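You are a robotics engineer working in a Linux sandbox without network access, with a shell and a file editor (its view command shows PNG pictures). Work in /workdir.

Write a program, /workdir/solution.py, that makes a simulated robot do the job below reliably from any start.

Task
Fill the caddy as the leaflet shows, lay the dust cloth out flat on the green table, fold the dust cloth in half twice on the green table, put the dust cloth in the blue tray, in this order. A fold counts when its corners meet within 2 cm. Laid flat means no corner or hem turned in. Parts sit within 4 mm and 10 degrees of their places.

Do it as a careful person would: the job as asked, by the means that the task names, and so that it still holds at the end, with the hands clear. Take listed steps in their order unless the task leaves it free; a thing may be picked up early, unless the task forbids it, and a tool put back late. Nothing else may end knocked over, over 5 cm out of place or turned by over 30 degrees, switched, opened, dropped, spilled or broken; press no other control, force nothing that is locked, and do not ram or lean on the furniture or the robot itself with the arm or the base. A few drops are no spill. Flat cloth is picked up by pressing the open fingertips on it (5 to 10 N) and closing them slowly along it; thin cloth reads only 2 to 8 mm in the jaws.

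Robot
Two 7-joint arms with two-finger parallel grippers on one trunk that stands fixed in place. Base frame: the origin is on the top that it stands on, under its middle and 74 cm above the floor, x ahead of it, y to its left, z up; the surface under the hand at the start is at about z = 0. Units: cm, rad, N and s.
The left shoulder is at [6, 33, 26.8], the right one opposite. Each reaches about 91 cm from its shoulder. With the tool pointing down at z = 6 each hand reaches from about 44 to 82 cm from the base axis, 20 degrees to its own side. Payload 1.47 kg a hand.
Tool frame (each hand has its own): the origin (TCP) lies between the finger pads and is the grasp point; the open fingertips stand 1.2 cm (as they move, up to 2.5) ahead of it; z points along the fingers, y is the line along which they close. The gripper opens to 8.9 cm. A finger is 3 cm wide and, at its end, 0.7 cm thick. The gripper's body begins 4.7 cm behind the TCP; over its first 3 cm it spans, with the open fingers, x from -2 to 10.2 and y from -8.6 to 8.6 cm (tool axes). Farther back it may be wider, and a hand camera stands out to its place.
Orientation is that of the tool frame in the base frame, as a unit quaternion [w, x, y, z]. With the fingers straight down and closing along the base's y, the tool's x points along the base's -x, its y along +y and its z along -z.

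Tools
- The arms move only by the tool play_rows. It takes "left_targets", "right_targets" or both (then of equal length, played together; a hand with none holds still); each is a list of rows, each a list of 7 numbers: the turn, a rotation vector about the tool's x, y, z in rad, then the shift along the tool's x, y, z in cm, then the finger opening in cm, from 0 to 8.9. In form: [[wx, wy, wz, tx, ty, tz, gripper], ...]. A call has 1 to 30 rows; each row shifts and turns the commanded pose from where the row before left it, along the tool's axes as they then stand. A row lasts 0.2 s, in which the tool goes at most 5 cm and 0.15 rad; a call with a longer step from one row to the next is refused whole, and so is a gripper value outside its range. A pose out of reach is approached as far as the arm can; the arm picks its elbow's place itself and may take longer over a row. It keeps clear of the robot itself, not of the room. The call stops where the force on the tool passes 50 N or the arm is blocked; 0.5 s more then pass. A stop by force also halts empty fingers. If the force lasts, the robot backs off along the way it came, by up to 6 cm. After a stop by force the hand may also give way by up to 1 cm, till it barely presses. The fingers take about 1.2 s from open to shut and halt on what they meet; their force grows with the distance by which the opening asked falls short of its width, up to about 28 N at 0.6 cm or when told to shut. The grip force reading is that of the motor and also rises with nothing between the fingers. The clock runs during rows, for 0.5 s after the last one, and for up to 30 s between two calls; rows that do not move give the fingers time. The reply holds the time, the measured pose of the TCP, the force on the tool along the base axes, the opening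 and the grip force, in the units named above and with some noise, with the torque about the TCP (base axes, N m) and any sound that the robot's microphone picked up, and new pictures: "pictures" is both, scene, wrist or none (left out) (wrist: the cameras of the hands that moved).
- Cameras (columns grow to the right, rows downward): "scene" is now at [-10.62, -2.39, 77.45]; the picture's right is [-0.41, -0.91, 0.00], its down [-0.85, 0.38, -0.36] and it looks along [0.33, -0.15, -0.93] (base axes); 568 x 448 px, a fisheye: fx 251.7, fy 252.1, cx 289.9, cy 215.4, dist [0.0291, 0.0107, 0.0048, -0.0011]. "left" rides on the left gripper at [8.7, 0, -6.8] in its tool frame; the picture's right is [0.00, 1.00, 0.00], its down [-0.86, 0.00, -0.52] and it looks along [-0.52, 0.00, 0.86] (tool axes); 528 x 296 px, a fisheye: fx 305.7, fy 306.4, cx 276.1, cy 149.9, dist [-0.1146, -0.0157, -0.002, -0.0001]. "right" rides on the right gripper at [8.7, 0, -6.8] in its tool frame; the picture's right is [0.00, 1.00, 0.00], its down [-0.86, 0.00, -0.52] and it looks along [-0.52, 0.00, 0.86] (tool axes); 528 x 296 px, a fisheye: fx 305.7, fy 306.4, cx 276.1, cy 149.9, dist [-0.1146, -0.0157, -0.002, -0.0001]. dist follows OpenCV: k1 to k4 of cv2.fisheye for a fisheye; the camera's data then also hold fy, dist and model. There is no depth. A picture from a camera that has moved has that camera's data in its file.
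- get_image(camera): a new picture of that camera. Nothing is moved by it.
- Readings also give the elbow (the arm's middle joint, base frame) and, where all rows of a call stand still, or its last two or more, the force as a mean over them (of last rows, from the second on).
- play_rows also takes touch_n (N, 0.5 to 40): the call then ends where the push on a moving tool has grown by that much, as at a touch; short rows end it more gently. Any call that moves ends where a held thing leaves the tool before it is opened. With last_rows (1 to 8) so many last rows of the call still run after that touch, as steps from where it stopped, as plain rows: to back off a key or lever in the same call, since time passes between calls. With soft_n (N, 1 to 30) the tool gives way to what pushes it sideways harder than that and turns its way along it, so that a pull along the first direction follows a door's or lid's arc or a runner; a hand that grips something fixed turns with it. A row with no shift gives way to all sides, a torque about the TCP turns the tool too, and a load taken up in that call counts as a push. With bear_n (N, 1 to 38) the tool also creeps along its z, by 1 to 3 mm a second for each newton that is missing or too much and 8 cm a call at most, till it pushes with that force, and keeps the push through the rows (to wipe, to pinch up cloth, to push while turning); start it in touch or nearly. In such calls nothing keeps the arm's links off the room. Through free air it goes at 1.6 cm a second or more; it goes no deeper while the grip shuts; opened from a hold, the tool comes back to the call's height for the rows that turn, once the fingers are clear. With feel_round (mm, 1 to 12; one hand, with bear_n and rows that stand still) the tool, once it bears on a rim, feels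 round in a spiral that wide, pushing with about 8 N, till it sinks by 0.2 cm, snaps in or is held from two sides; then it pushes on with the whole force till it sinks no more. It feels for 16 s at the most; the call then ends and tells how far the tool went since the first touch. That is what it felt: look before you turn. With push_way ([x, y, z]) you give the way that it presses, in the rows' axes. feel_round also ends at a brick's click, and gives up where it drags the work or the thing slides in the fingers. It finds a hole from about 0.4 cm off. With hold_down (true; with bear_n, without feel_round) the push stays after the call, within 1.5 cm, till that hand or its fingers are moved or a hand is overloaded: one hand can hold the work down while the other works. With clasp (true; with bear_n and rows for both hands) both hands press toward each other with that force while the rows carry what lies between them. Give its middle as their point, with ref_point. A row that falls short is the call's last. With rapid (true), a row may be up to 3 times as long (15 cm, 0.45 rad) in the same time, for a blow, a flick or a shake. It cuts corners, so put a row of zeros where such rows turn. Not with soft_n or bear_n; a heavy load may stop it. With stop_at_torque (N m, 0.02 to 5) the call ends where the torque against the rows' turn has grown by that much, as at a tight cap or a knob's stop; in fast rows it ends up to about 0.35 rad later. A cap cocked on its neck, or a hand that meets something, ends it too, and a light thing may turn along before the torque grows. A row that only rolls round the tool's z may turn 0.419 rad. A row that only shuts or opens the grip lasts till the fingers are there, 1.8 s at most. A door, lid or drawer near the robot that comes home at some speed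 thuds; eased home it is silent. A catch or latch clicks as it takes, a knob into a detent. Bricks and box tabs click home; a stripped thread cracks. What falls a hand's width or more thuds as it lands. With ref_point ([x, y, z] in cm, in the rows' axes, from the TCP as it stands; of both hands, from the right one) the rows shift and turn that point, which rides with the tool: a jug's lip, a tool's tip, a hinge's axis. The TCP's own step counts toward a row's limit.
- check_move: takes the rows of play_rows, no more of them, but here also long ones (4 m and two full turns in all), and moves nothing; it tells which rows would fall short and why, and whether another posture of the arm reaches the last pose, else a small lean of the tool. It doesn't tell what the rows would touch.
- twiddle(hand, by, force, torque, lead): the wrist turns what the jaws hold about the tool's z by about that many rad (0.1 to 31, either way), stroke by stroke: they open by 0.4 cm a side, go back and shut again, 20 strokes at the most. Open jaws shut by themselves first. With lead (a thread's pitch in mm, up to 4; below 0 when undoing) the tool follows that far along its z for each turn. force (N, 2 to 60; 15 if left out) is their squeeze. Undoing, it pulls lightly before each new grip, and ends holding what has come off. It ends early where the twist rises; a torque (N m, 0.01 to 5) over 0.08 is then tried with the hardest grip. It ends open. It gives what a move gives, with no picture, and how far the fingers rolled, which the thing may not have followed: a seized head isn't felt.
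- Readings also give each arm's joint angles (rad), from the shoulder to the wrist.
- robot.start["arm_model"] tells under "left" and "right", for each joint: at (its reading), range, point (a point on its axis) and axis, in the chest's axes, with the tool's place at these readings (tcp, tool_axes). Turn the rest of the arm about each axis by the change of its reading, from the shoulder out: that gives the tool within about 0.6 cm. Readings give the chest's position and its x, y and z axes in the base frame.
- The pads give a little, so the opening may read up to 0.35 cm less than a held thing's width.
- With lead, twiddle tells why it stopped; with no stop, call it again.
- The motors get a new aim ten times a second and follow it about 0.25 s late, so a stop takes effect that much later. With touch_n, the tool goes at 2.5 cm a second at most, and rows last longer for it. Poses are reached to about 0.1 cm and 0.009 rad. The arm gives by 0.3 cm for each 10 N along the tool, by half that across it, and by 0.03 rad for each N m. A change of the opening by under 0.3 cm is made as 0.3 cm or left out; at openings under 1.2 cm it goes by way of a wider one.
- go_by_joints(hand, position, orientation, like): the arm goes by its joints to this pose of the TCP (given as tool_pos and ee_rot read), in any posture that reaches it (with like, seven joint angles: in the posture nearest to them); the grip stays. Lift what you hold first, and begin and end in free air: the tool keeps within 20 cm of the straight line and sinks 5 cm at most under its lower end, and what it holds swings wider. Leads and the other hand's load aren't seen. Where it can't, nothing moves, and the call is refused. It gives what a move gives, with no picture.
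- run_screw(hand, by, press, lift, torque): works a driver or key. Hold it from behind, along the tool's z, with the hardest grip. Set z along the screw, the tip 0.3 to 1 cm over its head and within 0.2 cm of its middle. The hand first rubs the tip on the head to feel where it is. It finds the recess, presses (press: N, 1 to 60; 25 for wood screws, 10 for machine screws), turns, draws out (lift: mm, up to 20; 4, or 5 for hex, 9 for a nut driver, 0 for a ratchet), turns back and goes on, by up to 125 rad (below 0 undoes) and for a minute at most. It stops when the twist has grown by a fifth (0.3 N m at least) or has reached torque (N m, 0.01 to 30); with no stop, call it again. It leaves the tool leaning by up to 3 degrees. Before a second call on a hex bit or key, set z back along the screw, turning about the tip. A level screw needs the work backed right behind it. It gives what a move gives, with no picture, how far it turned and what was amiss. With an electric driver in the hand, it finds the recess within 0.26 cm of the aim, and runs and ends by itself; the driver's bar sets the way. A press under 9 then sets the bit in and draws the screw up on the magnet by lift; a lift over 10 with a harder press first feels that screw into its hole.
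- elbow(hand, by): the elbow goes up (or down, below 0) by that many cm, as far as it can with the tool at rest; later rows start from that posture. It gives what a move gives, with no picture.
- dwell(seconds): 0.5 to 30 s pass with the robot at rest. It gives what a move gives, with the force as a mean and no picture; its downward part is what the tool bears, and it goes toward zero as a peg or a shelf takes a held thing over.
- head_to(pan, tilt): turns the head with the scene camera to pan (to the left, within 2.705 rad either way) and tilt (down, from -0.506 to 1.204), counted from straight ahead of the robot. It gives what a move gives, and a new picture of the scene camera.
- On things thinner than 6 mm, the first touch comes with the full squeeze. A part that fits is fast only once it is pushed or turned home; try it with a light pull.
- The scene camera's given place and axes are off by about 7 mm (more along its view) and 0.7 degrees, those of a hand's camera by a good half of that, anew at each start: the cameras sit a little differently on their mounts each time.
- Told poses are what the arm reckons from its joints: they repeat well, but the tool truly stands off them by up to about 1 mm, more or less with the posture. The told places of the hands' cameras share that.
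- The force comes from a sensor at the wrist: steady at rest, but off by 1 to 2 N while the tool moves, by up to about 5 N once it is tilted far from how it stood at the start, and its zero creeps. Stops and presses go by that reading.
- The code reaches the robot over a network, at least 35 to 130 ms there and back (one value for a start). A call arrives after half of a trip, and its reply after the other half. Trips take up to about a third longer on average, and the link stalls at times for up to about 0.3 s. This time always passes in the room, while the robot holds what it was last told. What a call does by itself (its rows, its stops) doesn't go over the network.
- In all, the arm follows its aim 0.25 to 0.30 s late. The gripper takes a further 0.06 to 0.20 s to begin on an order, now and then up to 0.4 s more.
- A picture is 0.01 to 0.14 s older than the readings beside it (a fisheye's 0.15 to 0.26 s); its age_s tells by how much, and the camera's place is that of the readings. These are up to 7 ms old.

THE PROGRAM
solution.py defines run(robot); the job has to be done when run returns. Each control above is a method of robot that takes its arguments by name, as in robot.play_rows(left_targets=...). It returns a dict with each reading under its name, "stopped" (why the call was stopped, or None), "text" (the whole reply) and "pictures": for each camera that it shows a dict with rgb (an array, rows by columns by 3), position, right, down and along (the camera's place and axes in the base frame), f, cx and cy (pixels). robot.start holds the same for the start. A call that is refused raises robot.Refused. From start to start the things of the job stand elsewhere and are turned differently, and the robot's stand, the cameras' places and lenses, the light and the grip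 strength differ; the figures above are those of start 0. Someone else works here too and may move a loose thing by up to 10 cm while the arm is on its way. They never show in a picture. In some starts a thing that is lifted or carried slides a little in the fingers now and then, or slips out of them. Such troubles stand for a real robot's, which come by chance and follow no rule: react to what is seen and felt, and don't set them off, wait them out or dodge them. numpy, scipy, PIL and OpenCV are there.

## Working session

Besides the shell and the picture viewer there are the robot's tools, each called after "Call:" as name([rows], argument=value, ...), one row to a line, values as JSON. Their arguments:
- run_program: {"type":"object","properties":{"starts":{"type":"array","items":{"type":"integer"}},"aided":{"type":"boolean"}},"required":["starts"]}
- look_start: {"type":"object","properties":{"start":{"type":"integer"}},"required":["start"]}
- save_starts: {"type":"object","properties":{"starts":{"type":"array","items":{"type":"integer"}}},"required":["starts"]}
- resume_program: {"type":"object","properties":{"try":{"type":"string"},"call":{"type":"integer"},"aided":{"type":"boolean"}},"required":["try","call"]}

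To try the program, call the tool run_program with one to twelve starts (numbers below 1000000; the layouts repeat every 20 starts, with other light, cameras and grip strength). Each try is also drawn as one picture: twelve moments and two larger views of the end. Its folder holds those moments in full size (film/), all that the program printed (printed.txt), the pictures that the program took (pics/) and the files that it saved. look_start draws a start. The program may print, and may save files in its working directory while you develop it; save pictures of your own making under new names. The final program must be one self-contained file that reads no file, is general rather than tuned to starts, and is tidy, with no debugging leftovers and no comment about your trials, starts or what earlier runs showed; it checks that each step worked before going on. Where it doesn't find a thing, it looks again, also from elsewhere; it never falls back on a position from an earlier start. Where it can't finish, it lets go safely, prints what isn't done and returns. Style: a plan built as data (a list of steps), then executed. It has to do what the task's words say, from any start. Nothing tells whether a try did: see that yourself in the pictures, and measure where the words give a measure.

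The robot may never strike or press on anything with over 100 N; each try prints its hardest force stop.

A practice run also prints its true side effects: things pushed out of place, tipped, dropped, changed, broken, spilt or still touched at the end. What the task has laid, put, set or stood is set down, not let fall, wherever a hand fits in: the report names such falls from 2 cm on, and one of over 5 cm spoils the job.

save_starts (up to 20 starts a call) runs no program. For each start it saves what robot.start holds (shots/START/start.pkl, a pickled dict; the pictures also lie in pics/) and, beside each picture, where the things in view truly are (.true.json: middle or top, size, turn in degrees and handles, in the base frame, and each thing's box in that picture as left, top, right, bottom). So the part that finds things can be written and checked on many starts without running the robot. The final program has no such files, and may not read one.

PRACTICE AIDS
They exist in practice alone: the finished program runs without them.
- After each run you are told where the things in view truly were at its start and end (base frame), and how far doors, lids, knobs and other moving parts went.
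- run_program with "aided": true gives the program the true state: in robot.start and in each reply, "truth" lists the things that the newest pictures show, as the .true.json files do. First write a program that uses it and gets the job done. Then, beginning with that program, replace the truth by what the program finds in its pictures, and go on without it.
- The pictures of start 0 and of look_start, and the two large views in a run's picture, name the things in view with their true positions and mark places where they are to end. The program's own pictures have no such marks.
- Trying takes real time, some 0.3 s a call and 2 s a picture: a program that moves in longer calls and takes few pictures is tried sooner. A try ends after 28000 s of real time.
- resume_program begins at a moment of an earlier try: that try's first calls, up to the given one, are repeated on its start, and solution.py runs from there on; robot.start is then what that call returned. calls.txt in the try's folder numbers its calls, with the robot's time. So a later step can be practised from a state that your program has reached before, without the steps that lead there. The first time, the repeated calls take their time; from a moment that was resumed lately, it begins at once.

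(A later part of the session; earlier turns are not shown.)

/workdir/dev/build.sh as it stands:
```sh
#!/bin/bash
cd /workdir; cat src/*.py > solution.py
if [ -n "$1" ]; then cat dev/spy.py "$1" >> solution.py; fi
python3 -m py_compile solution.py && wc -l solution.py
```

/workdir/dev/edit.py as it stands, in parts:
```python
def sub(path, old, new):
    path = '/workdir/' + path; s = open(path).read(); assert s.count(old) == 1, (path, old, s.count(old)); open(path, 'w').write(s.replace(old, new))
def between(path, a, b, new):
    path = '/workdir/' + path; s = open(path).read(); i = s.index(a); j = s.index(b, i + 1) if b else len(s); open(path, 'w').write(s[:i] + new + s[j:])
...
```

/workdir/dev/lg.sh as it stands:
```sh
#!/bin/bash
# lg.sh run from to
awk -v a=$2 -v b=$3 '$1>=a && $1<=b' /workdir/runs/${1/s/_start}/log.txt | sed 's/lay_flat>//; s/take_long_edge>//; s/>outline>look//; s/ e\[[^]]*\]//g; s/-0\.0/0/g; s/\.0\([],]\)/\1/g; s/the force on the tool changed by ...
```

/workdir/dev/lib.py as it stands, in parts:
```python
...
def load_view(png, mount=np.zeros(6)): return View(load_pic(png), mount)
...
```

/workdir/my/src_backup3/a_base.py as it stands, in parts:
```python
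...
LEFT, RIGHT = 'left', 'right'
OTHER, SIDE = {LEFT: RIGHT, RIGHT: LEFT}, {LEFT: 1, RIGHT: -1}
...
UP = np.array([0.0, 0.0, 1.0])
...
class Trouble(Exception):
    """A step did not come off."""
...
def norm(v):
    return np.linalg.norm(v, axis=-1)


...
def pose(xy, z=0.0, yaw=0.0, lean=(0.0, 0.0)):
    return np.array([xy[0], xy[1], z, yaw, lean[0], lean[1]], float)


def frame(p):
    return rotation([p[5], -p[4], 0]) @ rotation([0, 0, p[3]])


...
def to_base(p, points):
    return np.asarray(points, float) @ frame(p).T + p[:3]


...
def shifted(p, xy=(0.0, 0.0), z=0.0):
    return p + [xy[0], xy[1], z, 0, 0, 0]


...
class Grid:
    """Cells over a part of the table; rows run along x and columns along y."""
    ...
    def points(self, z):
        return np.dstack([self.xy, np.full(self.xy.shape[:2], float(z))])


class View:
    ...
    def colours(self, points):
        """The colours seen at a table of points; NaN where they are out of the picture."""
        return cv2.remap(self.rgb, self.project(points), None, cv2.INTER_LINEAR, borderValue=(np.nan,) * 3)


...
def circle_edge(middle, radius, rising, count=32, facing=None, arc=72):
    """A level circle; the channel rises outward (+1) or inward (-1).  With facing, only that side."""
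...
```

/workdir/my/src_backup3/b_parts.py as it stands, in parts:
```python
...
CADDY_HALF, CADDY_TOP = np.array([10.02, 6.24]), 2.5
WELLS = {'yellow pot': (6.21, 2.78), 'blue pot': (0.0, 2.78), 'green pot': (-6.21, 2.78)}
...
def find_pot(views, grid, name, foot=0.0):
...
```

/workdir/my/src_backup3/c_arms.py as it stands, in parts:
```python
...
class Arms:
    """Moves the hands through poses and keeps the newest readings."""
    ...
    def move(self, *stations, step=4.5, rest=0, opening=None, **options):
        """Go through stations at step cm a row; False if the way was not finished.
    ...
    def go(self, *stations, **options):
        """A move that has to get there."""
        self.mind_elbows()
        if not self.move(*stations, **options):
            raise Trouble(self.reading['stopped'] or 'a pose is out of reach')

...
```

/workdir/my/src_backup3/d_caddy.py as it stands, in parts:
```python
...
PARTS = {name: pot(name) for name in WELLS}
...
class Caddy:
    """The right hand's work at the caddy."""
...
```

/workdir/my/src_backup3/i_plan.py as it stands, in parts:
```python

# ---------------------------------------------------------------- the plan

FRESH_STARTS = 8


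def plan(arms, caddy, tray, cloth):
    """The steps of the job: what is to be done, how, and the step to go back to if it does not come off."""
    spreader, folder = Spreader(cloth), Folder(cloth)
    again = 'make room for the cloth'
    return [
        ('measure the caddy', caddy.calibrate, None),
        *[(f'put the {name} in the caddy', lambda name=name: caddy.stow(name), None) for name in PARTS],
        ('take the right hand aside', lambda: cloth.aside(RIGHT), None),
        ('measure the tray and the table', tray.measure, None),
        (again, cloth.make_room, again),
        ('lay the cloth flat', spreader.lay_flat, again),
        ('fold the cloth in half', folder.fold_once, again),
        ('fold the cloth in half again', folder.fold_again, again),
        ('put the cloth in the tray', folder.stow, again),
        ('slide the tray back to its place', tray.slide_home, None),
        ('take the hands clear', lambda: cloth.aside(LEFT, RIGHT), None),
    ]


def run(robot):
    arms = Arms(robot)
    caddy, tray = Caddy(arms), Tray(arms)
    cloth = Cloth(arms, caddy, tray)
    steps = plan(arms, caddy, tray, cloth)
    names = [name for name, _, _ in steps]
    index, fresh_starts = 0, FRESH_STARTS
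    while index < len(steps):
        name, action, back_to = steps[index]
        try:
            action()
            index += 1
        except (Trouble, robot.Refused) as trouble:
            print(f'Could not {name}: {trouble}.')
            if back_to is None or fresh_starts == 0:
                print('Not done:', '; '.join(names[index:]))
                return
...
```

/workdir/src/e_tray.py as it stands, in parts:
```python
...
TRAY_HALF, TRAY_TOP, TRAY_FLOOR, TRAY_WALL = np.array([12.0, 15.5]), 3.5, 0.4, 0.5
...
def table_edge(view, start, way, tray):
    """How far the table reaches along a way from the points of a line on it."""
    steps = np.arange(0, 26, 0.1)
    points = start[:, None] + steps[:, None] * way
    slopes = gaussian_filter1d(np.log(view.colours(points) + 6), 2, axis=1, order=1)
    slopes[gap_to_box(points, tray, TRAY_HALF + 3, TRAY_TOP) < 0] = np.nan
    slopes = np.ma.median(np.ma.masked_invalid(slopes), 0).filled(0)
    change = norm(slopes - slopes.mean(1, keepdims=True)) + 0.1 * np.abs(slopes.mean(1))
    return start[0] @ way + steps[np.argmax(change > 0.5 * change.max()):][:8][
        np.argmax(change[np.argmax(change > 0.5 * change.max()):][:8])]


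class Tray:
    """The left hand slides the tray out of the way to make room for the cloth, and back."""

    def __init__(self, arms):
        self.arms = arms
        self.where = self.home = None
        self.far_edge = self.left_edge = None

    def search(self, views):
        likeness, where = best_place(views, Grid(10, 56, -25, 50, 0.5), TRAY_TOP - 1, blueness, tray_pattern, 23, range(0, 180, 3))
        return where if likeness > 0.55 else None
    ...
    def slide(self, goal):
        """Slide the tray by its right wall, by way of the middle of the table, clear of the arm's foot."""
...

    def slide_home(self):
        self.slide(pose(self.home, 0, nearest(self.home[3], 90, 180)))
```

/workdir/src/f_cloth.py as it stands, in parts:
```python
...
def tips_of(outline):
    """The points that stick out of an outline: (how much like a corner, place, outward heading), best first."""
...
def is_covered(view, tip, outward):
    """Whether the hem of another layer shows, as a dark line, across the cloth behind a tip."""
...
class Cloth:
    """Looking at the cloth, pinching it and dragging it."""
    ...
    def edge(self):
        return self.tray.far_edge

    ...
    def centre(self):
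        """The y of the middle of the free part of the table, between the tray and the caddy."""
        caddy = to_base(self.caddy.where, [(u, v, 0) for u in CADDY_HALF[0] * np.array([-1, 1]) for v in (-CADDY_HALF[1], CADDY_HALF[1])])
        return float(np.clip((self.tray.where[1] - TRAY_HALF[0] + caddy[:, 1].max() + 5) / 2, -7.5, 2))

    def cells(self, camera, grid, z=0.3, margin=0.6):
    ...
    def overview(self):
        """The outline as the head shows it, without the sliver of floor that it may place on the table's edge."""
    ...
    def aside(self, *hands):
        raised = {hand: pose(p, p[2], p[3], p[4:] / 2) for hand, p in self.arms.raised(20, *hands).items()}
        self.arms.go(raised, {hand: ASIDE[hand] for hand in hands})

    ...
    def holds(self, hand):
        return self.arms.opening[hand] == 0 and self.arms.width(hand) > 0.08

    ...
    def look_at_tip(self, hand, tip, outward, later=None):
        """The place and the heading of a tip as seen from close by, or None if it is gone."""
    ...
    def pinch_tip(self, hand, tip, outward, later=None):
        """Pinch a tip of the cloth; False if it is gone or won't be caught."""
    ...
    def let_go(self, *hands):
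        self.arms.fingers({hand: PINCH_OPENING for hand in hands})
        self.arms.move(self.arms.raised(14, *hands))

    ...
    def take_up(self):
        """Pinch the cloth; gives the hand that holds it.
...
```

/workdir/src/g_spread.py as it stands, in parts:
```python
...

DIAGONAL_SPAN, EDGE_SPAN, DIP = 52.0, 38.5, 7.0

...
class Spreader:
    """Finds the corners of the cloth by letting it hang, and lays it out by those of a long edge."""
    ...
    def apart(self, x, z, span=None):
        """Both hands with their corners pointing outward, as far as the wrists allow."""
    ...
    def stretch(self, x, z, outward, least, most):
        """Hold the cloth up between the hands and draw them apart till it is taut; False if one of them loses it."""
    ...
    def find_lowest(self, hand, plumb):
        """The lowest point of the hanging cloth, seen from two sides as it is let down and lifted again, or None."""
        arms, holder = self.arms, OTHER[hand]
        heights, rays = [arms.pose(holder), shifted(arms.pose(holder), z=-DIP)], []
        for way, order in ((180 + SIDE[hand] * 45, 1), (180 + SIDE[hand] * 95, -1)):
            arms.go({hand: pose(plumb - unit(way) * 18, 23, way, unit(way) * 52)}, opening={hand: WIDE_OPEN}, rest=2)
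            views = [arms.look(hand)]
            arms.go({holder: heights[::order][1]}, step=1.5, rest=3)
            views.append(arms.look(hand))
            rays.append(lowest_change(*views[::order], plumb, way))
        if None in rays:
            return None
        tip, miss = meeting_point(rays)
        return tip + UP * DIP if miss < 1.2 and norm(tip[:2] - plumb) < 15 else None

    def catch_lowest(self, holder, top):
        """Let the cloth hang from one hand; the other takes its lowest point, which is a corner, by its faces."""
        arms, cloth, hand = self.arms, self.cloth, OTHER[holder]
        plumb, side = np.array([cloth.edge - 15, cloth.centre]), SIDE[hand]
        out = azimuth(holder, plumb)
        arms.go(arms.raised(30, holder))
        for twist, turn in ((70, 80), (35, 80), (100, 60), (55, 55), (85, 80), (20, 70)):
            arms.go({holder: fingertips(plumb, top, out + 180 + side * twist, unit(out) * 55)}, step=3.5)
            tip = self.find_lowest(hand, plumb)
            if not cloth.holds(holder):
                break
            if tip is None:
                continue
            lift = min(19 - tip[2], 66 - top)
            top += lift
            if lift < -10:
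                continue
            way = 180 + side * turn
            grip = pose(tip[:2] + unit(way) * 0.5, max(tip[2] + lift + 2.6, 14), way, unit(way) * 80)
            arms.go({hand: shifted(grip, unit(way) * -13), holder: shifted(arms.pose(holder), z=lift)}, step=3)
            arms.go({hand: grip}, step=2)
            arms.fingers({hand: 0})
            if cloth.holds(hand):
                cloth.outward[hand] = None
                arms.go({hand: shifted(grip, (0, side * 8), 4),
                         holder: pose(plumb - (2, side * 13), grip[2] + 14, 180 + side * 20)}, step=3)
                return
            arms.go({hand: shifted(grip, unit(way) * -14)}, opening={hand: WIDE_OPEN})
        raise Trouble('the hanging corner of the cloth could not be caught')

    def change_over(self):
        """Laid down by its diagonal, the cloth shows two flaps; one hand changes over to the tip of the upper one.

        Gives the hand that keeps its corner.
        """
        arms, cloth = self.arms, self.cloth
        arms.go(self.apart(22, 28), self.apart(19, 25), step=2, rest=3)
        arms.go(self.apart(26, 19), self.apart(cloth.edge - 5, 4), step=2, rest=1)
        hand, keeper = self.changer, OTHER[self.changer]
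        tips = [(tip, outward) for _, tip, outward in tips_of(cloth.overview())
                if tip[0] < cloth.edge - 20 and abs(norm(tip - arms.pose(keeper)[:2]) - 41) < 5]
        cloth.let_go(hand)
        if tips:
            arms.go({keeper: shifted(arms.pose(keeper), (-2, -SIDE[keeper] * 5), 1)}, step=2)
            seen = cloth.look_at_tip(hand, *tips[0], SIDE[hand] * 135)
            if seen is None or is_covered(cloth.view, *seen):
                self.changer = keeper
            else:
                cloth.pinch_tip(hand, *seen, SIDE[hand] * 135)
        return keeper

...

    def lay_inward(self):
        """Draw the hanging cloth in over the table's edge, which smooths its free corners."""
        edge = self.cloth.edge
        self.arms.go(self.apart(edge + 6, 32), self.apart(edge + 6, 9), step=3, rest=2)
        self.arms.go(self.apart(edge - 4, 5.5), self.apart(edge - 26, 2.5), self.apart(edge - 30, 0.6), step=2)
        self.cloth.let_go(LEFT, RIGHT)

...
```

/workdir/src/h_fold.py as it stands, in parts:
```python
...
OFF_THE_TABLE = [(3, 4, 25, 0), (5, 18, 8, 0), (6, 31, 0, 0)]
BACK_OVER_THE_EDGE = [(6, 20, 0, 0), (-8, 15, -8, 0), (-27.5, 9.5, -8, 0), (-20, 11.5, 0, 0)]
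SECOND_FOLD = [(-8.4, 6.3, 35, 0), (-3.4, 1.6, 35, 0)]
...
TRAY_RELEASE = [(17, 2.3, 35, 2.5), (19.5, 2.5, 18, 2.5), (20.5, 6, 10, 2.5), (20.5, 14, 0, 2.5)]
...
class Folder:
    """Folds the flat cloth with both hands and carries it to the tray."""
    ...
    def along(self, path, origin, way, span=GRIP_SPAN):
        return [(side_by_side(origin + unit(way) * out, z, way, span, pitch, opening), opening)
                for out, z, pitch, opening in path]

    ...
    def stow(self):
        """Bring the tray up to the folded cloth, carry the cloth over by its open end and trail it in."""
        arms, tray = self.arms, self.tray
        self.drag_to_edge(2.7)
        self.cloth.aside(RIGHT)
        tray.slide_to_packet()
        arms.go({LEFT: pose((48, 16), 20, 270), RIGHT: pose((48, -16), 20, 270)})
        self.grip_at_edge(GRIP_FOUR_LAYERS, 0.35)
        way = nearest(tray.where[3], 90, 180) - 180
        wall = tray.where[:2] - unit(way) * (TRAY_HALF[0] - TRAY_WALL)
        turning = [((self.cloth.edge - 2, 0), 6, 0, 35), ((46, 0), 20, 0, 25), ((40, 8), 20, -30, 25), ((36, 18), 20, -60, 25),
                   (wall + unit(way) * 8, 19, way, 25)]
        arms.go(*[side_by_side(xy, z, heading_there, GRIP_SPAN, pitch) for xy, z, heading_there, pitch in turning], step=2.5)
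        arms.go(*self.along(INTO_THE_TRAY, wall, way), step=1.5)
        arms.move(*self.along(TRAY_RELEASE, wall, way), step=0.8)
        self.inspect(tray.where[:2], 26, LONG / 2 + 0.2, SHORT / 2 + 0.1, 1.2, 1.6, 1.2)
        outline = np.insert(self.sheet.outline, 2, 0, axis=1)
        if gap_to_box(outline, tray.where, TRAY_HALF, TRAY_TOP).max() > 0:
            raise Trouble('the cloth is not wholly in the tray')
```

View /workdir/my/a.png

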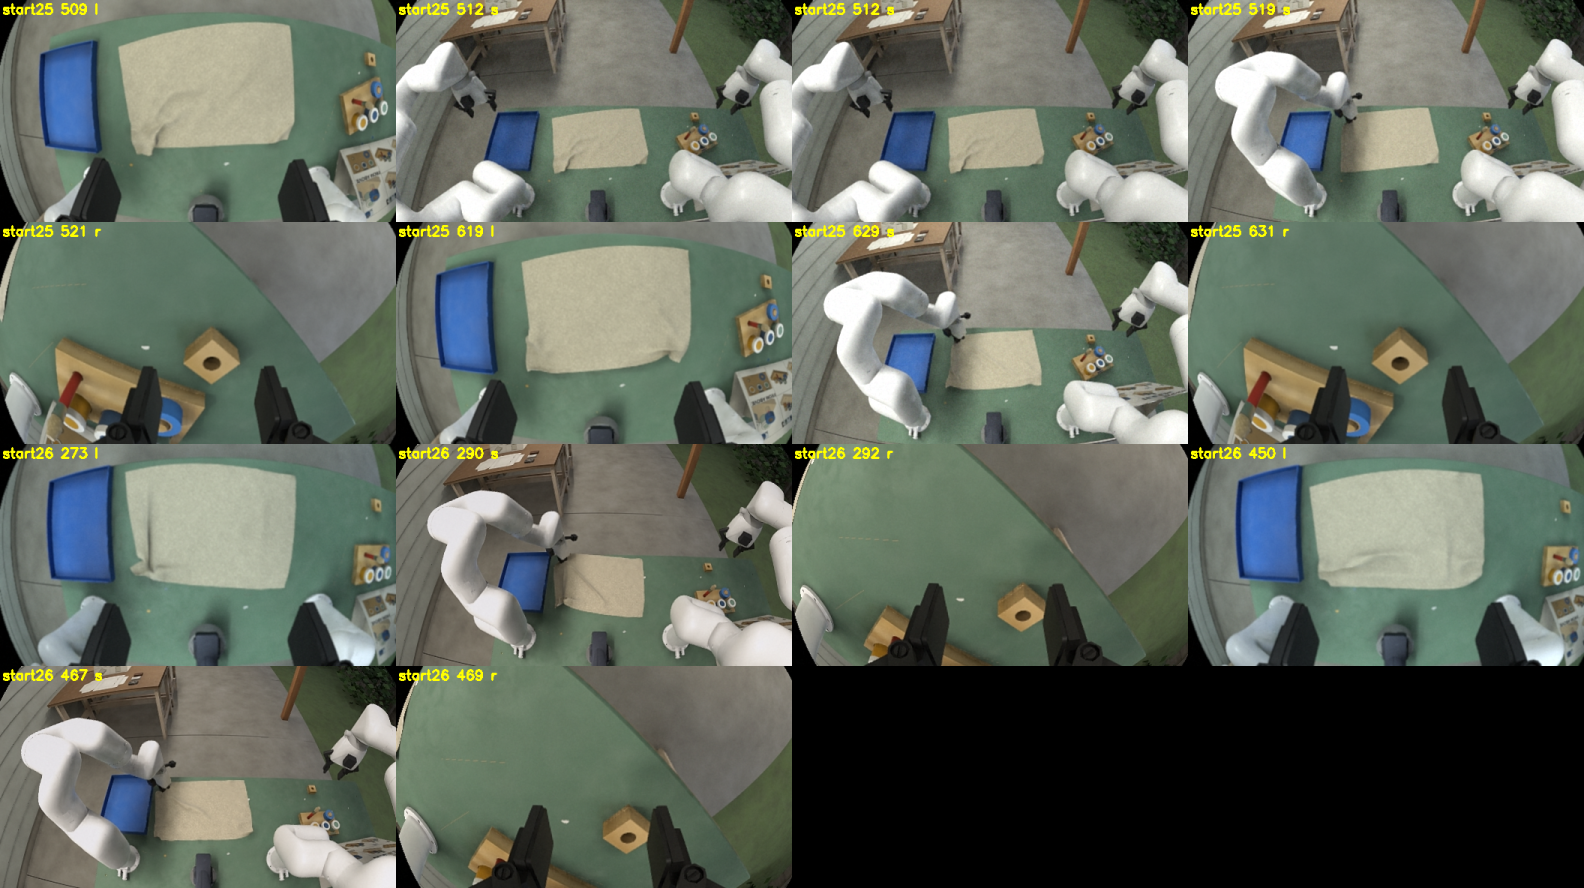

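```bash
cd /workdir; grep -h "find_lowest" runs/053_start*/res.txt | sed 's/ t[0-9]* find_lowest//; s/ //g' | cut -c1-75 | awk '{printf "%s  ", $0; if (NR%2==0) print ""}' | head -40; python3 dev/pics.py 0.6 4 053s24:157,159,161,162,166,168,170,171 053s26:372,374,376,378 053s36:309,311,313,315
```

```text
n184[38.1-5.120.2]true[[38.1,-4.8,19.9],[46.4,-3.4,28.2]]  n203[39.3-1.517.7]true[[38.6,-0.5,17.1],[38.9,7.7,28.1]]  
n162Nonetrue[[46.7,0.9,15.9],[43.3,-9.1,22.4]]  n171Nonetrue[[46.8,-3.1,16.6],[35.3,-6.0,21.6]]  
n180[40.3-3.615.4]true[[40.6,-3.3,14.3],[46.5,-2.2,25.0]]  n201[40.5.218.1]true[[40.1,5.0,17.6],[38.8,-5.8,29.3]]  
n288[32.3-1.413.8]true[[32.2,-2.7,12.9],[41.9,-3.6,24.9]]  n308[37.33.717.8]true[[36.6,4.6,17.0],[37.5,-2.9,24.5]]  
n392[37.20.518.9]true[[37.3,0.0,18.1],[41.5,-0.3,26.4]]  n411[40.83.618.3]true[[41.3,3.2,17.8],[38.1,4.5,28.0]]  
n436[40.2-0.416.9]true[[39.5,0.0,15.8],[38.8,5.0,26.7]]  n463[40.4-0.16.2]true[[39.8,-0.4,15.6],[39.2,6.3,26.7]]  
n489[40.8-0.916.2]true[[40.1,-2.0,15.8],[40.1,6.5,26.9]]  n514[40.3-0.816.1]true[[39.6,-2.6,16.1],[41.2,5.8,26.8]]  
n540[41.4-2.416.5]true[[40.7,-2.8,15.9],[40.7,6.3,26.7]]  n156[45.3-4.19.7]true[[45.1,-3.7,19.2],[39.1,-0.2,35.8]]  
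n177[32.25.418.7]true[[32.9,5.0,18.7],[50.2,3.9,31.1]]  n214[40.58.319.3]true[[40.6,8.9,17.2],[37.1,-6.2,29.2]]  
n400[42.34.720.7]true[[42.0,4.3,20.1],[36.8,-4.5,30.7]]  n420[35.16.18.2]true[[35.2,6.0,17.7],[44.8,9.7,26.8]]  
n450[40.96.317.8]true[[41.4,6.3,17.2],[47.7,4.6,26.9]]  n479[40.8-5.917.5]true[[41.1,-5.5,16.8],[39.7,3.2,28.1]]  
n563[44.91.412.3]true[[45.6,1.0,12.1],[40.6,1.8,18.1]]  n583[38.59.719.2]true[[38.7,8.9,18.9],[42.4,1.2,28.7]]  
n201[37.5-6.30.8]true[[33.5,-8.2,31.5],[34.2,2.1,44.8]]  n210[34.3-11.916.4]true[[30.5,-6.3,17.8],[36.2,2.4,32.5]]  
n223[36.4-9.821.]true[[33.4,-5.4,21.5],[31.0,-0.3,32.4]]  n244[28.27.220.3]true[[28.3,6.2,19.6],[38.0,-2.0,32.4]]  
n333[34.2-2.18.]true[[35.3,-1.7,17.8],[36.7,4.8,21.1]]  n352[35.410.319.]true[[34.1,9.0,18.6],[33.4,3.5,25.3]]  
n365[33.48.618.]true[[31.4,8.4,17.7],[32.1,3.0,24.3]]  n378Nonetrue[[35.8,8.4,19.6],[34.0,3.8,26.5]]  
n387[34.19.18.3]true[[33.0,8.8,17.9],[31.6,3.6,24.6]]  n413[32.47.616.7]true[[31.8,6.4,16.4],[31.6,-1.7,24.1]]  
n156[44.7-0.527.4]true[[45.1,-2.6,27.0],[39.8,-2.1,27.7]]  n177[36.90.319.2]true[[37.1,1.4,18.4],[38.0,11.5,31.0]]  
n204[31.72.518.1]true[[31.8,2.1,17.3],[43.6,0.9,29.6]]  n418[34.32.31.4]true[[34.2,1.9,31.0],[45.7,-2.4,40.0]]  
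n427[35.65.320.1]true[[35.2,5.6,19.9],[41.5,-1.8,27.1]]  n448[33.32.118.4]true[[33.3,1.5,18.2],[41.8,-3.5,29.1]]  
n474[31.93.417.8]true[[32.5,1.4,18.0],[44.5,7.9,29.8]]  n500[33.31.618.1]true[[33.7,1.1,17.9],[42.9,7.5,29.8]]  
n525[33.11.19.]true[[32.9,2.2,18.4],[41.1,7.2,29.5]]  n552[33.41.218.1]true[[33.7,0.4,18.0],[41.9,9.2,29.8]]  
n578[32.81.418.6]true[[33.0,0.9,18.1],[41.4,8.2,29.7]]  n632[44.45.426.4]true[[44.9,5.3,26.3],[39.7,0.1,28.1]]  
n653[40.67.517.2]true[[40.6,6.7,17.1],[42.1,-0.7,25.6]]  n159[44.44.415.3]true[[44.0,5.1,15.2],[39.8,-7.5,22.4]]  
n180[35.89.918.2]true[[36.6,9.8,16.9],[41.7,-2.1,27.9]]  n315Nonetrue[[37.7,7.0,36.9],[37.6,6.7,37.8]]  
n324Nonetrue[[40.8,6.9,38.3],[40.8,6.6,39.3]]  n333Nonetrue[[36.8,4.7,34.9],[35.6,4.5,35.8]]  
n342Nonetrue[[40.0,6.8,37.4],[39.5,6.5,37.5]]  n351Nonetrue[[38.2,5.8,35.7],[37.5,5.4,36.1]]  
n360Nonetrue[[42.6,6.1,38.6],[42.0,6.2,38.7]]  n412[42.63.34.3]true[[42.2,2.9,34.1],[46.5,2.0,35.2]]  
n421[42.82.119.]true[[42.4,1.9,18.4],[45.1,0.2,19.0]]  n441[38.3-0.232.2]true[[44.6,-2.1,38.6],[46.2,0.6,41.0]]  
n450[35.5.620.3]true[[44.7,-1.4,24.7],[46.0,-1.2,27.1]]  n472[39.3-10.33.5]true[[39.2,-9.5,33.3],[38.1,-10.4,36.5]]  
n481[34.7-8.817.9]true[[35.1,-8.3,17.6],[33.8,-8.8,20.7]]  n503[43.5.532.9]true[[35.1,4.1,39.2],[38.9,-1.3,41.8]]  
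n512[38.96.617.1]true[[33.7,0.6,24.0],[39.9,-2.0,26.9]]  n534[44.1-6.834.7]true[[44.5,-7.2,34.4],[42.1,-6.4,35.8]]  
n543[39.3-9.317.8]true[[39.8,-9.7,17.5],[37.2,-7.5,19.2]]  n565[39.8-5.530.9]true[[35.8,1.3,43.0],[34.9,-4.4,43.7]]  
n574[37.410.821.7]true[[35.1,-0.7,29.7],[36.7,-6.2,32.1]]  n596[41.1-0.233.6]true[[42.2,-6.9,35.7],[43.4,-8.5,35.7]]  
n605[36.3-10.918.7]true[[38.0,-9.9,19.5],[37.9,-7.6,19.7]]  
```

View /workdir/my/a.png

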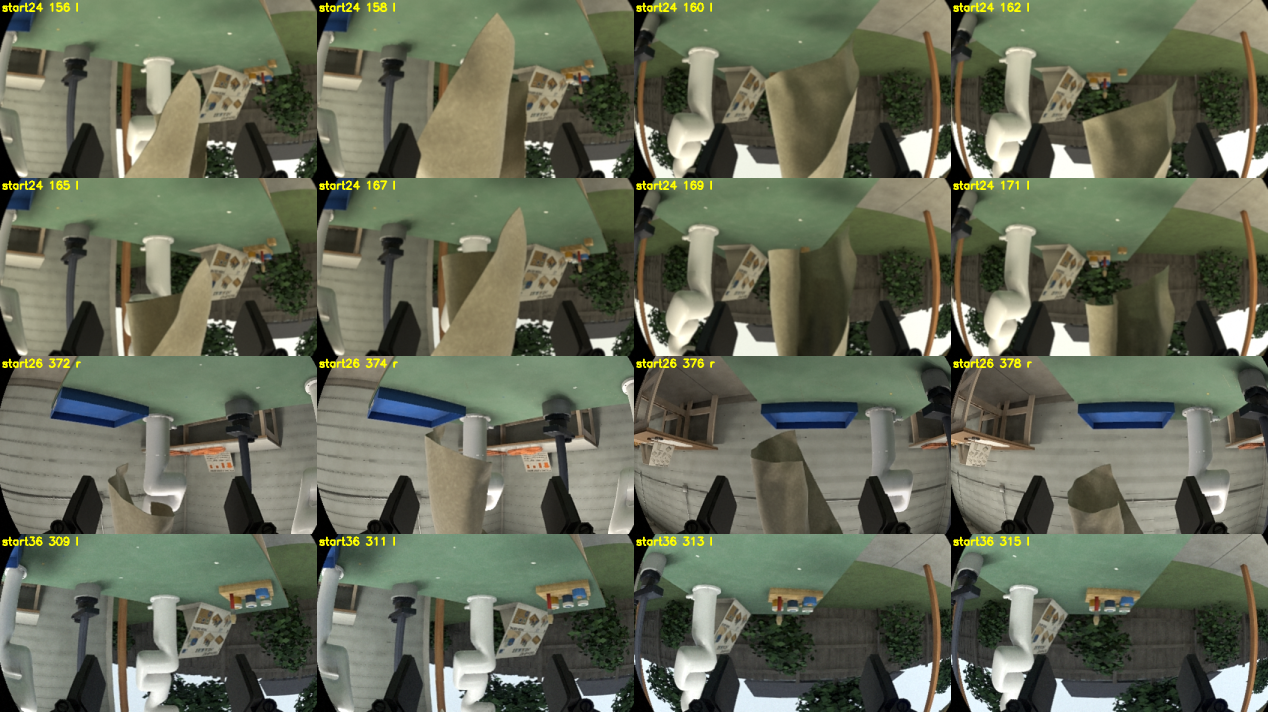

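```bash
cd /workdir; grep -l "left the tool" runs/*/log.txt runs/*/calls.txt 2>/dev/null | head -40; for f in $(grep -l "left the tool" runs/*/log.txt); do grep -H "left the tool" $f | cut -c6-190; done | head -40; head -c 600 runs/053_start26/calls.txt; ls runs | wc -l; ls runs | grep -E "^01[2-4]" | tr '\n' ' '
```

```text
runs/017_start3/log.txt
runs/020_start3/log.txt
runs/028_start3/log.txt
runs/047_start12/log.txt
runs/047_start3/log.txt
runs/051_start0/log.txt
runs/051_start6/log.txt
runs/051_start9/log.txt
runs/053_start21/log.txt
runs/053_start25/log.txt
runs/053_start26/log.txt
017_start3/log.txt:27 stretch t202 l[40.0,18.1,34.6,135.1,-0.4,0.3] F[-0.2,-0.3,0.0] w0.0 e[1,35,56] r[40.0,-18.2,34.6,225.0,0.0,-0.1] F[0.5,-0.1,-0.2] w0.24 e[3,-40,56]  the held thing
020_start3/log.txt:12 stretch t235 l[46.0,15.6,8.8,134.8,0.0,0.4] F[-0.4,-0.2,0.0] w0.0 e[14,30,55] r[47.8,-18.6,8.8,225.2,0.2,-0.2] F[0.2,0.0,-0.4] w0.36 e[14,-28,55]  the held thing l
028_start3/log.txt:23  t371 l[43.7,-4.6,7.9,90.2,-0.2,-0.0] F[-0.6,-0.3,-0.1] w0.0 e[13,17,51]  the held thing left the tool; the command
047_start12/log.txt:191 lay_flat>lay_outward>stretch t365 l[39.9,15.2,34.2,135.4,-0.1,0.3] F[0.3,0.1,-0.5] w0.0 e[2,35,56] r[40.1,-15.2,34.4,224.5,-0.3,-0.7] F[0.2,0.2,-0.9] w0.33 e[-1,
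047_start3/log.txt:353 lay_flat>take_long_edge>take_diagonal>trail t764 r[42.0,-14.1,17.2,267.7,0.4,1.5] F[-0.3,-0.1,0.1] w0.0 e[7,-33,57]  the held thing left the tool; the command
051_start0/log.txt:111 lay_flat>lay_inward t217 l[48.7,15.4,34.6,224.8,-0.1,0.1] F[-0.5,-0.2,-0.1] w0.0 e[9,30,56] r[48.7,-24.2,34.6,45.9,0.0,0.3] F[0.0,-0.5,-0.5] w0.2 e[10,-13,48]  th
051_start6/log.txt:67 lay_flat>take_long_edge>take_diagonal>catch_lowest t122 r[29.9,-21.9,14.1,223.7,0.1,0.3] F[-0.3,-0.1,0.1] w0.0 e[-11,-25,50]  the held thing left the tool; the com
051_start9/log.txt:126 lay_flat>take_long_edge>stretch t254 l[40.0,22.7,34.6,312.8,0.2,-0.2] F[0.3,0.3,-0.2] w0.2 e[4,46,54] r[39.9,-22.5,34.6,135.0,0.4,0.2] F[-0.4,-0.2,-0.7] w0.0 e[-2
053_start21/log.txt:18 stow>place>bring_over_seat t32 r[34.1,-63.1,10.6,164.8,0.1,0.2] F[-0.6,-0.3,0.3] w1.6 e[10,-37,56]  the held thing left the tool; the command
053_start25/log.txt:199 lay_flat>take_long_edge>stretch t351 l[40.0,21.0,34.6,269.8,-0.2,-0.1] F[-0.4,-0.1,-0.6] w0.19 e[-1,33,56] r[40.0,-21.0,34.5,135.0,0.2,0.2] F[-0.1,-0.4,0.0] w0.0
053_start26/log.txt:151 lay_flat>take_long_edge>catch_lowest t235 r[28.8,-22.4,12.4,242.7,0.3,0.0] F[-0.1,-0.9,-0.3] w0.0 e[-8,-36,53]  the held thing left the tool; the command
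1 1.2 s play_rows
2 6.2 s play_rows
3 6.2 s get_image
4 8.2 s play_rows
5 8.3 s get_image
6 13.3 s play_rows
7 13.4 s get_image
8 16.0 s play_rows
9 16.0 s get_image
10 18.6 s play_rows
11 18.7 s get_image
12 23.7 s play_rows
13 23.7 s get_image
14 26.3 s play_rows
15 26.3 s get_image
16 28.8 s play_rows
17 28.9 s get_image
18 30.1 s play_rows
19 32.6 s play_rows
20 34.5 s play_rows
21 36.0 s play_rows
22 39.1 s play_rows
23 39.2 s get_image
24 41.1 s play_rows
25 41.9 s play_rows
26 45.0 s play_rows
27 46.2 s play_rows
28 47.4 s play_rows
29 48.4 s play_rows
30 49.4 s play_rows
31 49.4 s get_111
012_start0 012_start1 012_start14 012_start15 012_start16 012_start19 012_start3 012_start4 012_start5 012_start6 012_start7 012_start9 013_start0 013_start16 014_start0 014_start1 014_start10 014_start11 014_start2 014_start3 014_start4 014_start5 014_start6 014_start7 014_start8 014_start9 
```

```bash
cd /workdir; for f in runs/01[2-4]*/log.txt runs/04[7]*/log.txt runs/053*/log.txt; do grep -H "the held" $f | grep -E "stow|place|pick" | grep -v "grip_at" | cut -c6-150; done; dev/lg.sh 053s21 11 34 170; python3 dev/pics.py 0.75 4 053s21:15,17,21,23,25,27,29,31
```

```text
053_start21/log.txt:18 stow>place>bring_over_seat t32 r[34.1,-63.1,10.6,164.8,0.1,0.2] F[-0.6,-0.3,0.3] w1.6 e[10,-37,56]  the held thing left th
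11 calibrate>look PIC right [[32.9,-22,1.4],[24.6,-28.2,0.1],[23.1,-34.3,0.1],[38.1,-42.5,1]] 0.23 6.4
12 stow>pick t23 r[39.4,-44.4,11.1,201.4,0.2,0.3] F[0.2,-0.1,0.3] w6.08 
13 stow>pick>look PIC right [[32.9,-22,1.4],[24.6,-28.2,0.1],[23.1,-34.3,0.1],[38.1,-42.5,1]] 0.23 6.4
14 stow>pick t24 r[39.7,-44.4,10,200.7,-0.3,-0.3] F[-0.2,-0.2,-0.1] w6.08 
15 stow>pick t27 r[39.5,-44.4,5.9,201.2,0.3,0.1] F[0.2,0,0.1] w6.08 
16 stow>pick>fingers t29 r[39.5,-44.4,5.9,201.2,0.3,0.1] F[0.2,-0.1,0.3] w4.45 
17 stow>place>bring_over_seat t30 r[39.6,-44.3,10.6,201.2,0.3,0.1] F[-0.4,-0.2,-1] w4.45 
18 stow>place>bring_over_seat t32 r[34.1,-63.1,10.6,164.8,0.1,0.2] F[-0.6,-0.3,0.3] w1.6  the held thing left the tool; the command
19 stow>fingers t34 r[34.1,-63.2,10.5,164.8,0.1,0.2] F[-0.2,-0.1,0.1] w0.0 
20 stow>rise t34 r[34.1,-63.1,18,164.8,0.2,0.1] F[-0.3,0,-0.1] w0.0 
21 stow>is_seated>rise t35 r[34.1,-63.1,18,164.8,0.1,0.2] F[-0.1,-0.2,-0.1] w0.0 
22 stow>is_seated t38 r[29.2,-91.2,17.9,164.8,0.1,0.2] F[-0.2,0.1,0.5] w0.0 
23 stow>is_seated>look PIC right [[32.9,-22,1.4],[24.6,-28.2,0.1],[23.8,-35.1,0.1],[38.3,-42.7,0.2]] 0.23 6.4
24 stow>is_seated>rise t39 r[29.3,-91.2,18.1,164.8,0.1,0.2] F[-0.1,0.4,0.4] w0.0 
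25 stow>is_seated t40 r[32.4,-91.4,20,164.9,0.1,0.2] F[-0.1,0.4,0.1] w0.0 
26 stow>is_seated>look PIC right [[32.9,-22,1.4],[24.6,-28.2,0.1],[23.8,-35.1,0.1],[38.3,-42.7,0.2]] 0.23 6.4
27 stow>pick>survey>rise t41 r[32.4,-91.4,33.9,164.8,0.3,0.2] F[0.2,0.1,0] w0.0  (row 4: the arm is stretched; short by 2.1 cm and 0.0 rad)
28 stow>pick>survey t44 r[28.1,-78,42,150,21.5,-12.7] F[0.1,0,0.2] w0.0 
29 stow>pick>survey>look PIC right [[32.9,-22,1.4],[24.6,-28.2,0.1],[23.8,-35.1,0.1],[38.3,-42.7,0.2]] 0.23 6.4
30 stow>pick>survey t46 r[29.9,-55,42,180,25.1,0.1] F[0.1,-0.1,0.1] w0.0 
31 stow>pick>survey>look PIC right [[32.9,-22,1.4],[24.6,-28.2,0.1],[23.8,-35.1,0.1],[38.3,-42.7,0.2]] 0.23 6.4
32 stow>pick t50 r[35.9,-58.2,11,189.9,0,0.1] F[0.1,-0.1,0.2] w6.04 
33 stow>pick>look PIC right [[32.9,-22,1.4],[24.6,-28.2,0.1],[23.8,-35.1,0.1],[38.3,-42.7,0.2]] 0.23 6.4
34 stow>pick t51 r[35.9,-58.2,10,189.9,0,0.1] F[-0.1,-0.4,-0.2] w6.04 
```

View /workdir/my/a.png

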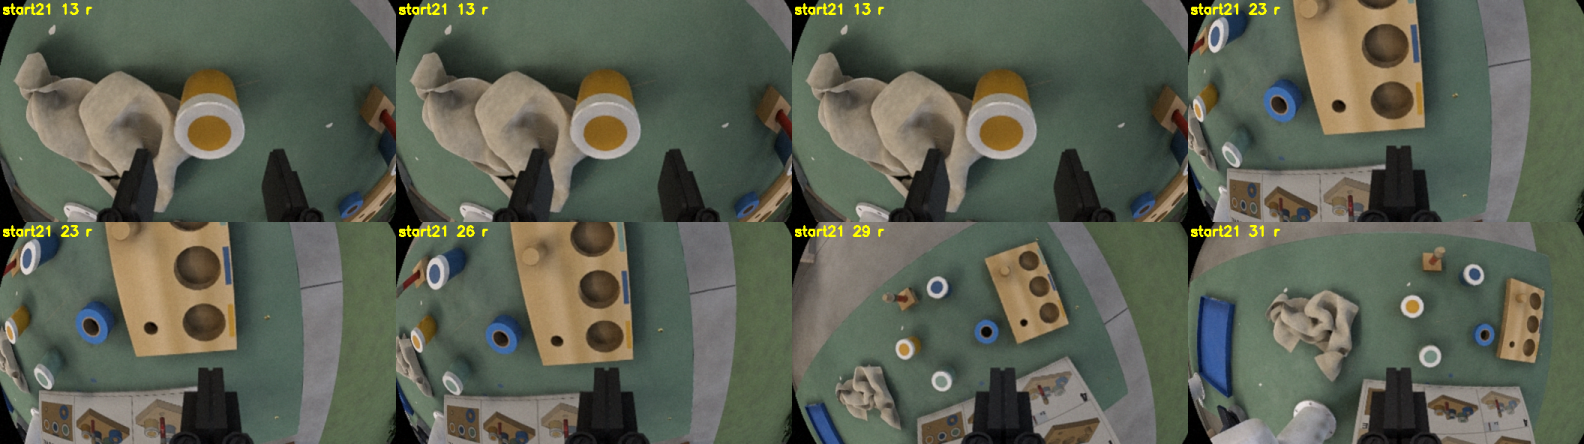

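```bash
cd /workdir; for d in runs/014_start*; do echo $d $(tail -2 $d/printed.txt | tr '\n' ' ' | cut -c1-150) $(ls $d/pics/*.png | wc -l); done; python3 - <<'E'
import json,glob
for f in sorted(glob.glob('/workdir/shots/3/*right*.true.json')+glob.glob('/workdir/shots/3/pics/*right*.true.json'))[:1]:
    for t in json.load(open(f)) if isinstance(json.load(open(f)),list) else json.load(open(f)).get('things',[]): print(str(t)[:330])
E
```

```text
runs/014_start0 TROUBLE stopped in row 4 (right hand): the held thing left the tool; the commanded pose is now the measured one 15
runs/014_start1 ~^^^ TypeError: 'NoneType' object is not subscriptable 31
runs/014_start10 ~^^^ TypeError: 'NoneType' object is not subscriptable 32
runs/014_start11 ok 23
runs/014_start2 TROUBLE stopped in row 1 (right hand): the held thing left the tool; the commanded pose is now the measured one 12
runs/014_start3 ok 23
runs/014_start4 ok 23
runs/014_start5 ok 23
runs/014_start6 ok 23
runs/014_start7 ok 23
runs/014_start8 TROUBLE stopped in row 7 (right hand): the held thing left the tool; the commanded pose is now the measured one 12
runs/014_start9 ok 23
{'name': 'touch-up caddy', 'centre': [24.1, -62.4, 2.7], 'size': [20.0, 12.4, 5.4], 'yaw': 83.0, 'tilt': 0, 'foot_top_z': [0.0, 5.4], 'box': [276, 103, 405, 188]}
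{'name': 'green paint sample', 'centre': [42.5, -78.0, 3.0], 'size': [4.6, 4.6, 6.0], 'yaw': 52.0, 'tilt': 0, 'foot_top_z': [0.0, 6.0], 'box': [238, 215, 263, 252]}
{'name': 'blue paint sample', 'centre': [43.0, -42.0, 3.0], 'size': [4.6, 4.6, 6.0], 'yaw': -106.0, 'tilt': 0, 'foot_top_z': [0.0, 6.0], 'box': [416, 209, 434, 235]}
{'name': 'yellow paint sample', 'centre': [36.9, -57.7, 3.0], 'size': [4.6, 4.6, 6.0], 'yaw': -135.0, 'tilt': 0, 'foot_top_z': [0.0, 6.0], 'box': [342, 192, 373, 230]}
{'name': 'small tape roll', 'centre': [47.8, -59.2, 1.2], 'size': [5.2, 4.9, 2.4], 'yaw': -169.0, 'tilt': 0, 'foot_top_z': [0.0, 2.4], 'box': [328, 228, 354, 253]}
{'name': 'round sash brush', 'centre': [46.0, -53.0, 6.9], 'size': [2.1, 2.1, 12.5], 'yaw': 90.0, 'tilt': 0, 'foot_top_z': [0.6, 13.1], 'box': [362, 235, 389, 281]}
{'name': 'dust cloth', 'centre': [29.3, -24.2, 2.4], 'corners': [[17.4, -22.3, 0.2], [31.2, -33.6, 3.3], [41.9, -18.6, 3.4], [27.5, -13.0, 0.1]], 'top_z': 7.1, 'own_corners': [[40.2, -14.4, 0.5], [27.5, -13.0, 0.1], [23.5, -18.0, 0.1], [27.0, -32.5, 0.5]], 'lies_open': 0.22, 'box': [460, 115, 515, 218]}
{'name': 'green table', 'top': [24.0, -20.0, 0.0], 'size': [142.0, 58.0], 'yaw': 90.0}
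{'name': 'blue tray', 'top': [23.3, 9.7, 0.4], 'size': [23.0, 30.0], 'yaw': 94.0}
{'name': 'leaflet', 'centre': [5.2, -69.0, 13.3], 'size': [42.0, 19.3, 26.5], 'yaw': 90.0, 'tilt': 0, 'foot_top_z': [0.0, 26.5], 'box': [48, 13, 542, 119]}
{'name': 'blue tray', 'centre': [23.3, 9.7, 1.8], 'size': [24.0, 31.0, 3.5], 'yaw': 94.0, 'tilt': 0, 'foot_top_z': [0.0, 3.5], 'box': [517, 122, 543, 198]}
```

```bash
cd /workdir; cat dev/lib.py | head -60; cat dev/edit.py; ls runs/053_start21/pics | head -12
```

```text
import glob, json, pickle, time, sys
for f in sorted(glob.glob('/workdir/src/*.py')): exec(compile(open(f).read(), f, 'exec'))
np.set_printoptions(precision=2, suppress=True, linewidth=160)
def load_pic(png):
    d = json.load(open(png[:-4] + '.json')); d['rgb'] = cv2.imread(png)[..., ::-1].copy(); return d
def load_view(png, mount=np.zeros(6)): return View(load_pic(png), mount)
def save(name, im): cv2.imwrite('/workdir/my/' + name, np.nan_to_num(im).clip(0, 255).astype(np.uint8)[..., ::-1] if im.ndim == 3 else np.nan_to_num(im).clip(0,255).astype(np.uint8))
def sub(path, old, new):
    path = '/workdir/' + path; s = open(path).read(); assert s.count(old) == 1, (path, old, s.count(old)); open(path, 'w').write(s.replace(old, new))
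def between(path, a, b, new):
    path = '/workdir/' + path; s = open(path).read(); i = s.index(a); j = s.index(b, i + 1) if b else len(s); open(path, 'w').write(s[:i] + new + s[j:])
A, B, C, D, E, F, G, H, I = ['src/%s.py' % n for n in 'a_base b_parts c_arms d_caddy e_tray f_cloth g_spread h_fold i_plan'.split()]
000_left.json
000_left.png
000_right.json
000_right.png
000_scene.json
000_scene.png
004_right.json
004_right.png
006_right.json
006_right.png
009_right.json
009_right.png
```

```bash
cd /workdir; cp -r src my/src_backup4; cat > my/e1.py <<'E'
exec(open('/workdir/dev/edit.py').read())
sub(G, '''        if None in rays:
            return None
        tip, miss''', '''        if not any(rays):
            return np.append(plumb, ABOVE_THE_VIEW)
        if not all(rays):
            return None
        tip, miss''')
sub(G, "DIAGONAL_SPAN, EDGE_SPAN, DIP = 52.0, 38.5, 7.0", "DIAGONAL_SPAN, EDGE_SPAN = 52.0, 38.5\nDIP, ABOVE_THE_VIEW = 7.0, 35.0")
sub(G, '''            lift = min(19 - tip[2], 66 - top)
            top += lift
            if lift < -10:
                continue
''', '''            lift = np.clip(19 - tip[2], 36 - top, 66 - top)
            top += lift
            if tip[2] > 29:
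                continue
''')
between(G, "        hand, keeper = self.changer, OTHER[self.changer]", "    def lay_inward", '''        tips = {hand: (tip, outward) for _, tip, outward in reversed(tips_of(cloth.overview())) for hand in SIDE
                if tip[0] < cloth.edge - 16 and abs(norm(tip - arms.pose(OTHER[hand])[:2]) - 41) < 5}
        hand = next(iter(tips)) if len(tips) == 1 else self.changer
        keeper = self.changer = OTHER[hand]
        cloth.let_go(hand)
        if hand in tips:
            arms.go({keeper: shifted(arms.pose(keeper), (-2, -SIDE[keeper] * 5), 1)}, step=2)
            seen = cloth.look_at_tip(hand, *tips[hand], SIDE[hand] * 135)
            if seen is not None and not is_covered(cloth.view, *seen) and cloth.pinch_tip(hand, *seen, SIDE[hand] * 135):
                self.changer = hand
        return keeper

    def take_long_edge(self):
        """Pass the cloth from corner to corner till the hands hold its diagonal, and from that get to a long edge."""
        arms, cloth = self.arms, self.cloth
        holder, too_short = cloth.take_up(), 0
        for attempt in range(8):
            self.catch_lowest(holder, 66 if attempt else 62)
            holder = OTHER[holder]
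            if attempt and self.stretch(34, 28, 90, 34, DIAGONAL_SPAN):
                if self.span < DIAGONAL_SPAN - 4:
                    too_short += 1
                else:
                    holder = self.change_over()
                    if cloth.holds(OTHER[holder]) and self.stretch(40, 32, 135, 28, 46) and abs(self.span - EDGE_SPAN - 1) < 5:
                        return
            if all(map(cloth.holds, SIDE)):
                arms.go(self.apart(34, 28, 25), step=3)
            elif not cloth.holds(holder):
                holder = OTHER[holder]
            if too_short == 3 or not cloth.holds(holder):
                break
            cloth.let_go(OTHER[holder])
            cloth.aside(OTHER[holder])
        raise Trouble('the hands did not get to the ends of a long edge')

''')
sub(H, "(-27.5, 9.5, -8, 0), (-20, 11.5, 0, 0)]", "(-28.3, 9.5, -8, 0), (-20.8, 11.5, 0, 0)]")
sub(H, '''        arms.move(*self.along(TRAY_RELEASE, wall, way), step=0.8)
''', '''        arms.move(*self.along(TRAY_RELEASE, wall, way), step=0.8)
        arms.go({LEFT: shifted(arms.pose(LEFT), (4, 4), 4), RIGHT: shifted(arms.pose(RIGHT), (0, -16), 4)})
''')
between(E, "    return start[0] @ way + steps[np.argmax", "\n\nclass Tray", '''    first = np.argmax(change > 0.5 * change.max())
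    return start[0] @ way + steps[first + np.argmax(change[first:first + 8])]
''')
sub(E, '''    def slide_home(self):
        self.slide(''', '''    def slide_home(self):
        if self.home is not None:
            self.slide(''')
sub(F, '''        caddy = to_base(self.caddy.where, [(u, v, 0) for u in CADDY_HALF[0] * np.array([-1, 1]) for v in (-CADDY_HALF[1], CADDY_HALF[1])])
        return float(np.clip((self.tray.where[1] - TRAY_HALF[0] + caddy[:, 1].max() + 5) / 2, -7.5, 2))
''', '''        caddy_side = self.caddy.where[1] + np.abs(frame(self.caddy.where)[1, :2]) @ CADDY_HALF
        return float(np.clip((self.tray.where[1] - TRAY_HALF[0] + caddy_side + 5) / 2, -7.5, 2))
''')
open('/workdir/' + I, 'w').write('''

# ---------------------------------------------------------------- the plan

FRESH_STARTS = 10


def plan(arms, caddy, tray, cloth):
    """The steps of the job: what is to be done, how, and the step to go back to if it does not come off."""
    spreader, folder = Spreader(cloth), Folder(cloth)
    anew = 'make room for the cloth'
    return [
        ('measure the caddy', caddy.calibrate, None),
        *[(f'put the {name} in the caddy', lambda name=name: caddy.stow(name), None) for name in PARTS],
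        ('take the right hand aside', lambda: cloth.aside(RIGHT), None),
        ('measure the tray and the table', tray.measure, None),
        (anew, cloth.make_room, None),
        ('lay the cloth flat', spreader.lay_flat, anew),
        ('fold the cloth in half', folder.fold_once, anew),
        ('fold the cloth in half again', folder.fold_again, anew),
        ('put the cloth in the tray', folder.stow, anew),
        ('slide the tray back to its place', tray.slide_home, None),
        ('take the hands clear', lambda: cloth.aside(LEFT, RIGHT), None),
    ]


def run(robot):
    def attempt(name, action):
        try:
            action()
            return True
        except (Trouble, robot.Refused) as trouble:
            print(f'Could not {name}: {trouble}.')
            return False

    arms = Arms(robot)
    caddy, tray = Caddy(arms), Tray(arms)
    cloth = Cloth(arms, caddy, tray)
    steps = plan(arms, caddy, tray, cloth)
    names = [name for name, _, _ in steps]
    index, fresh_starts = 0, FRESH_STARTS
    while index < len(steps):
        name, action, back_to = steps[index]
        if attempt(name, action):
            index += 1
        elif fresh_starts:
            index, fresh_starts = names.index(back_to or name), fresh_starts - 1
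        else:
            attempt('put down what the hands hold', cloth.set_down)
            undone = names[index:-2] + [name for name, action, _ in steps[-2:] if not attempt(name, action)]
            print('Not done:', '; '.join(undone) or 'nothing')
            return
    print('The job is done.')
''')
E
python3 my/e1.py; dev/build.sh; python3 - <<'E'
exec(open('/workdir/dev/lib.py').read())
for run,pics in (('053_start21',('004','006')),('053_start25',('004','006')),('053_start36',('004','006')),('053_start26',('004','006')),('053_start28',('004','006'))):
    vs=[load_view(f) for f in sorted(glob.glob(f'/workdir/runs/{run}/pics/*right.png'))[1:3]]
    out=[]
    for n in WELLS:
        w=find_pot(vs,Grid(14,60,-104,-8,0.3),n)
        if w is None: continue
        v=vs[1]
        dot,ring=(np.nanmedian(v.colours(to_base(w,circle_edge(UP*6,r,1)[0])[None])[0],0) for r in (0.7,1.8))
        out.append((n[:3],dot.round(),ring.round()))
    t=np.nanmedian(vs[1].colours(Grid(16,46,-88,-20,1).points(0)),(0,1))
    print(run,t,*out)
E
```

```text
1624 solution.py
053_start21 [ 96.63 111.84  95.06] ('yel', array([209., 154.,  61.], dtype=float32), array([236., 228., 222.], dtype=float32)) ('blu', array([ 57.,  82., 116.], dtype=float32), array([213., 208., 206.], dtype=float32)) ('gre', array([125., 149., 134.], dtype=float32), array([223., 217., 214.], dtype=float32))
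053_start25 [ 84.59 107.13  92.78] ('yel', array([179., 139.,  50.], dtype=float32), array([208., 210., 199.], dtype=float32)) ('blu', array([ 55.,  84., 118.], dtype=float32), array([201., 208., 208.], dtype=float32)) ('gre', array([124., 153., 138.], dtype=float32), array([214., 220., 215.], dtype=float32))
053_start36 [79.17 98.92 83.76] ('yel', array([172., 131.,  44.], dtype=float32), array([200., 200., 192.], dtype=float32)) ('blu', array([48., 65., 87.], dtype=float32), array([160., 162., 158.], dtype=float32)) ('gre', array([112., 139., 122.], dtype=float32), array([202., 205., 198.], dtype=float32))
053_start26 [84.02 97.95 78.76] ('yel', array([163., 119.,  38.], dtype=float32), array([190., 183., 162.], dtype=float32)) ('blu', array([ 54.,  77., 102.], dtype=float32), array([184., 184., 176.], dtype=float32)) ('gre', array([103., 125., 107.], dtype=float32), array([182., 183., 171.], dtype=float32))
053_start28 [ 93.92 107.25  84.89] ('yel', array([197., 143.,  44.], dtype=float32), array([227., 216., 195.], dtype=float32)) ('blu', array([ 86., 107., 133.], dtype=float32), array([197., 198., 187.], dtype=float32)) ('gre', array([134., 154., 129.], dtype=float32), array([220., 214., 196.], dtype=float32))
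```

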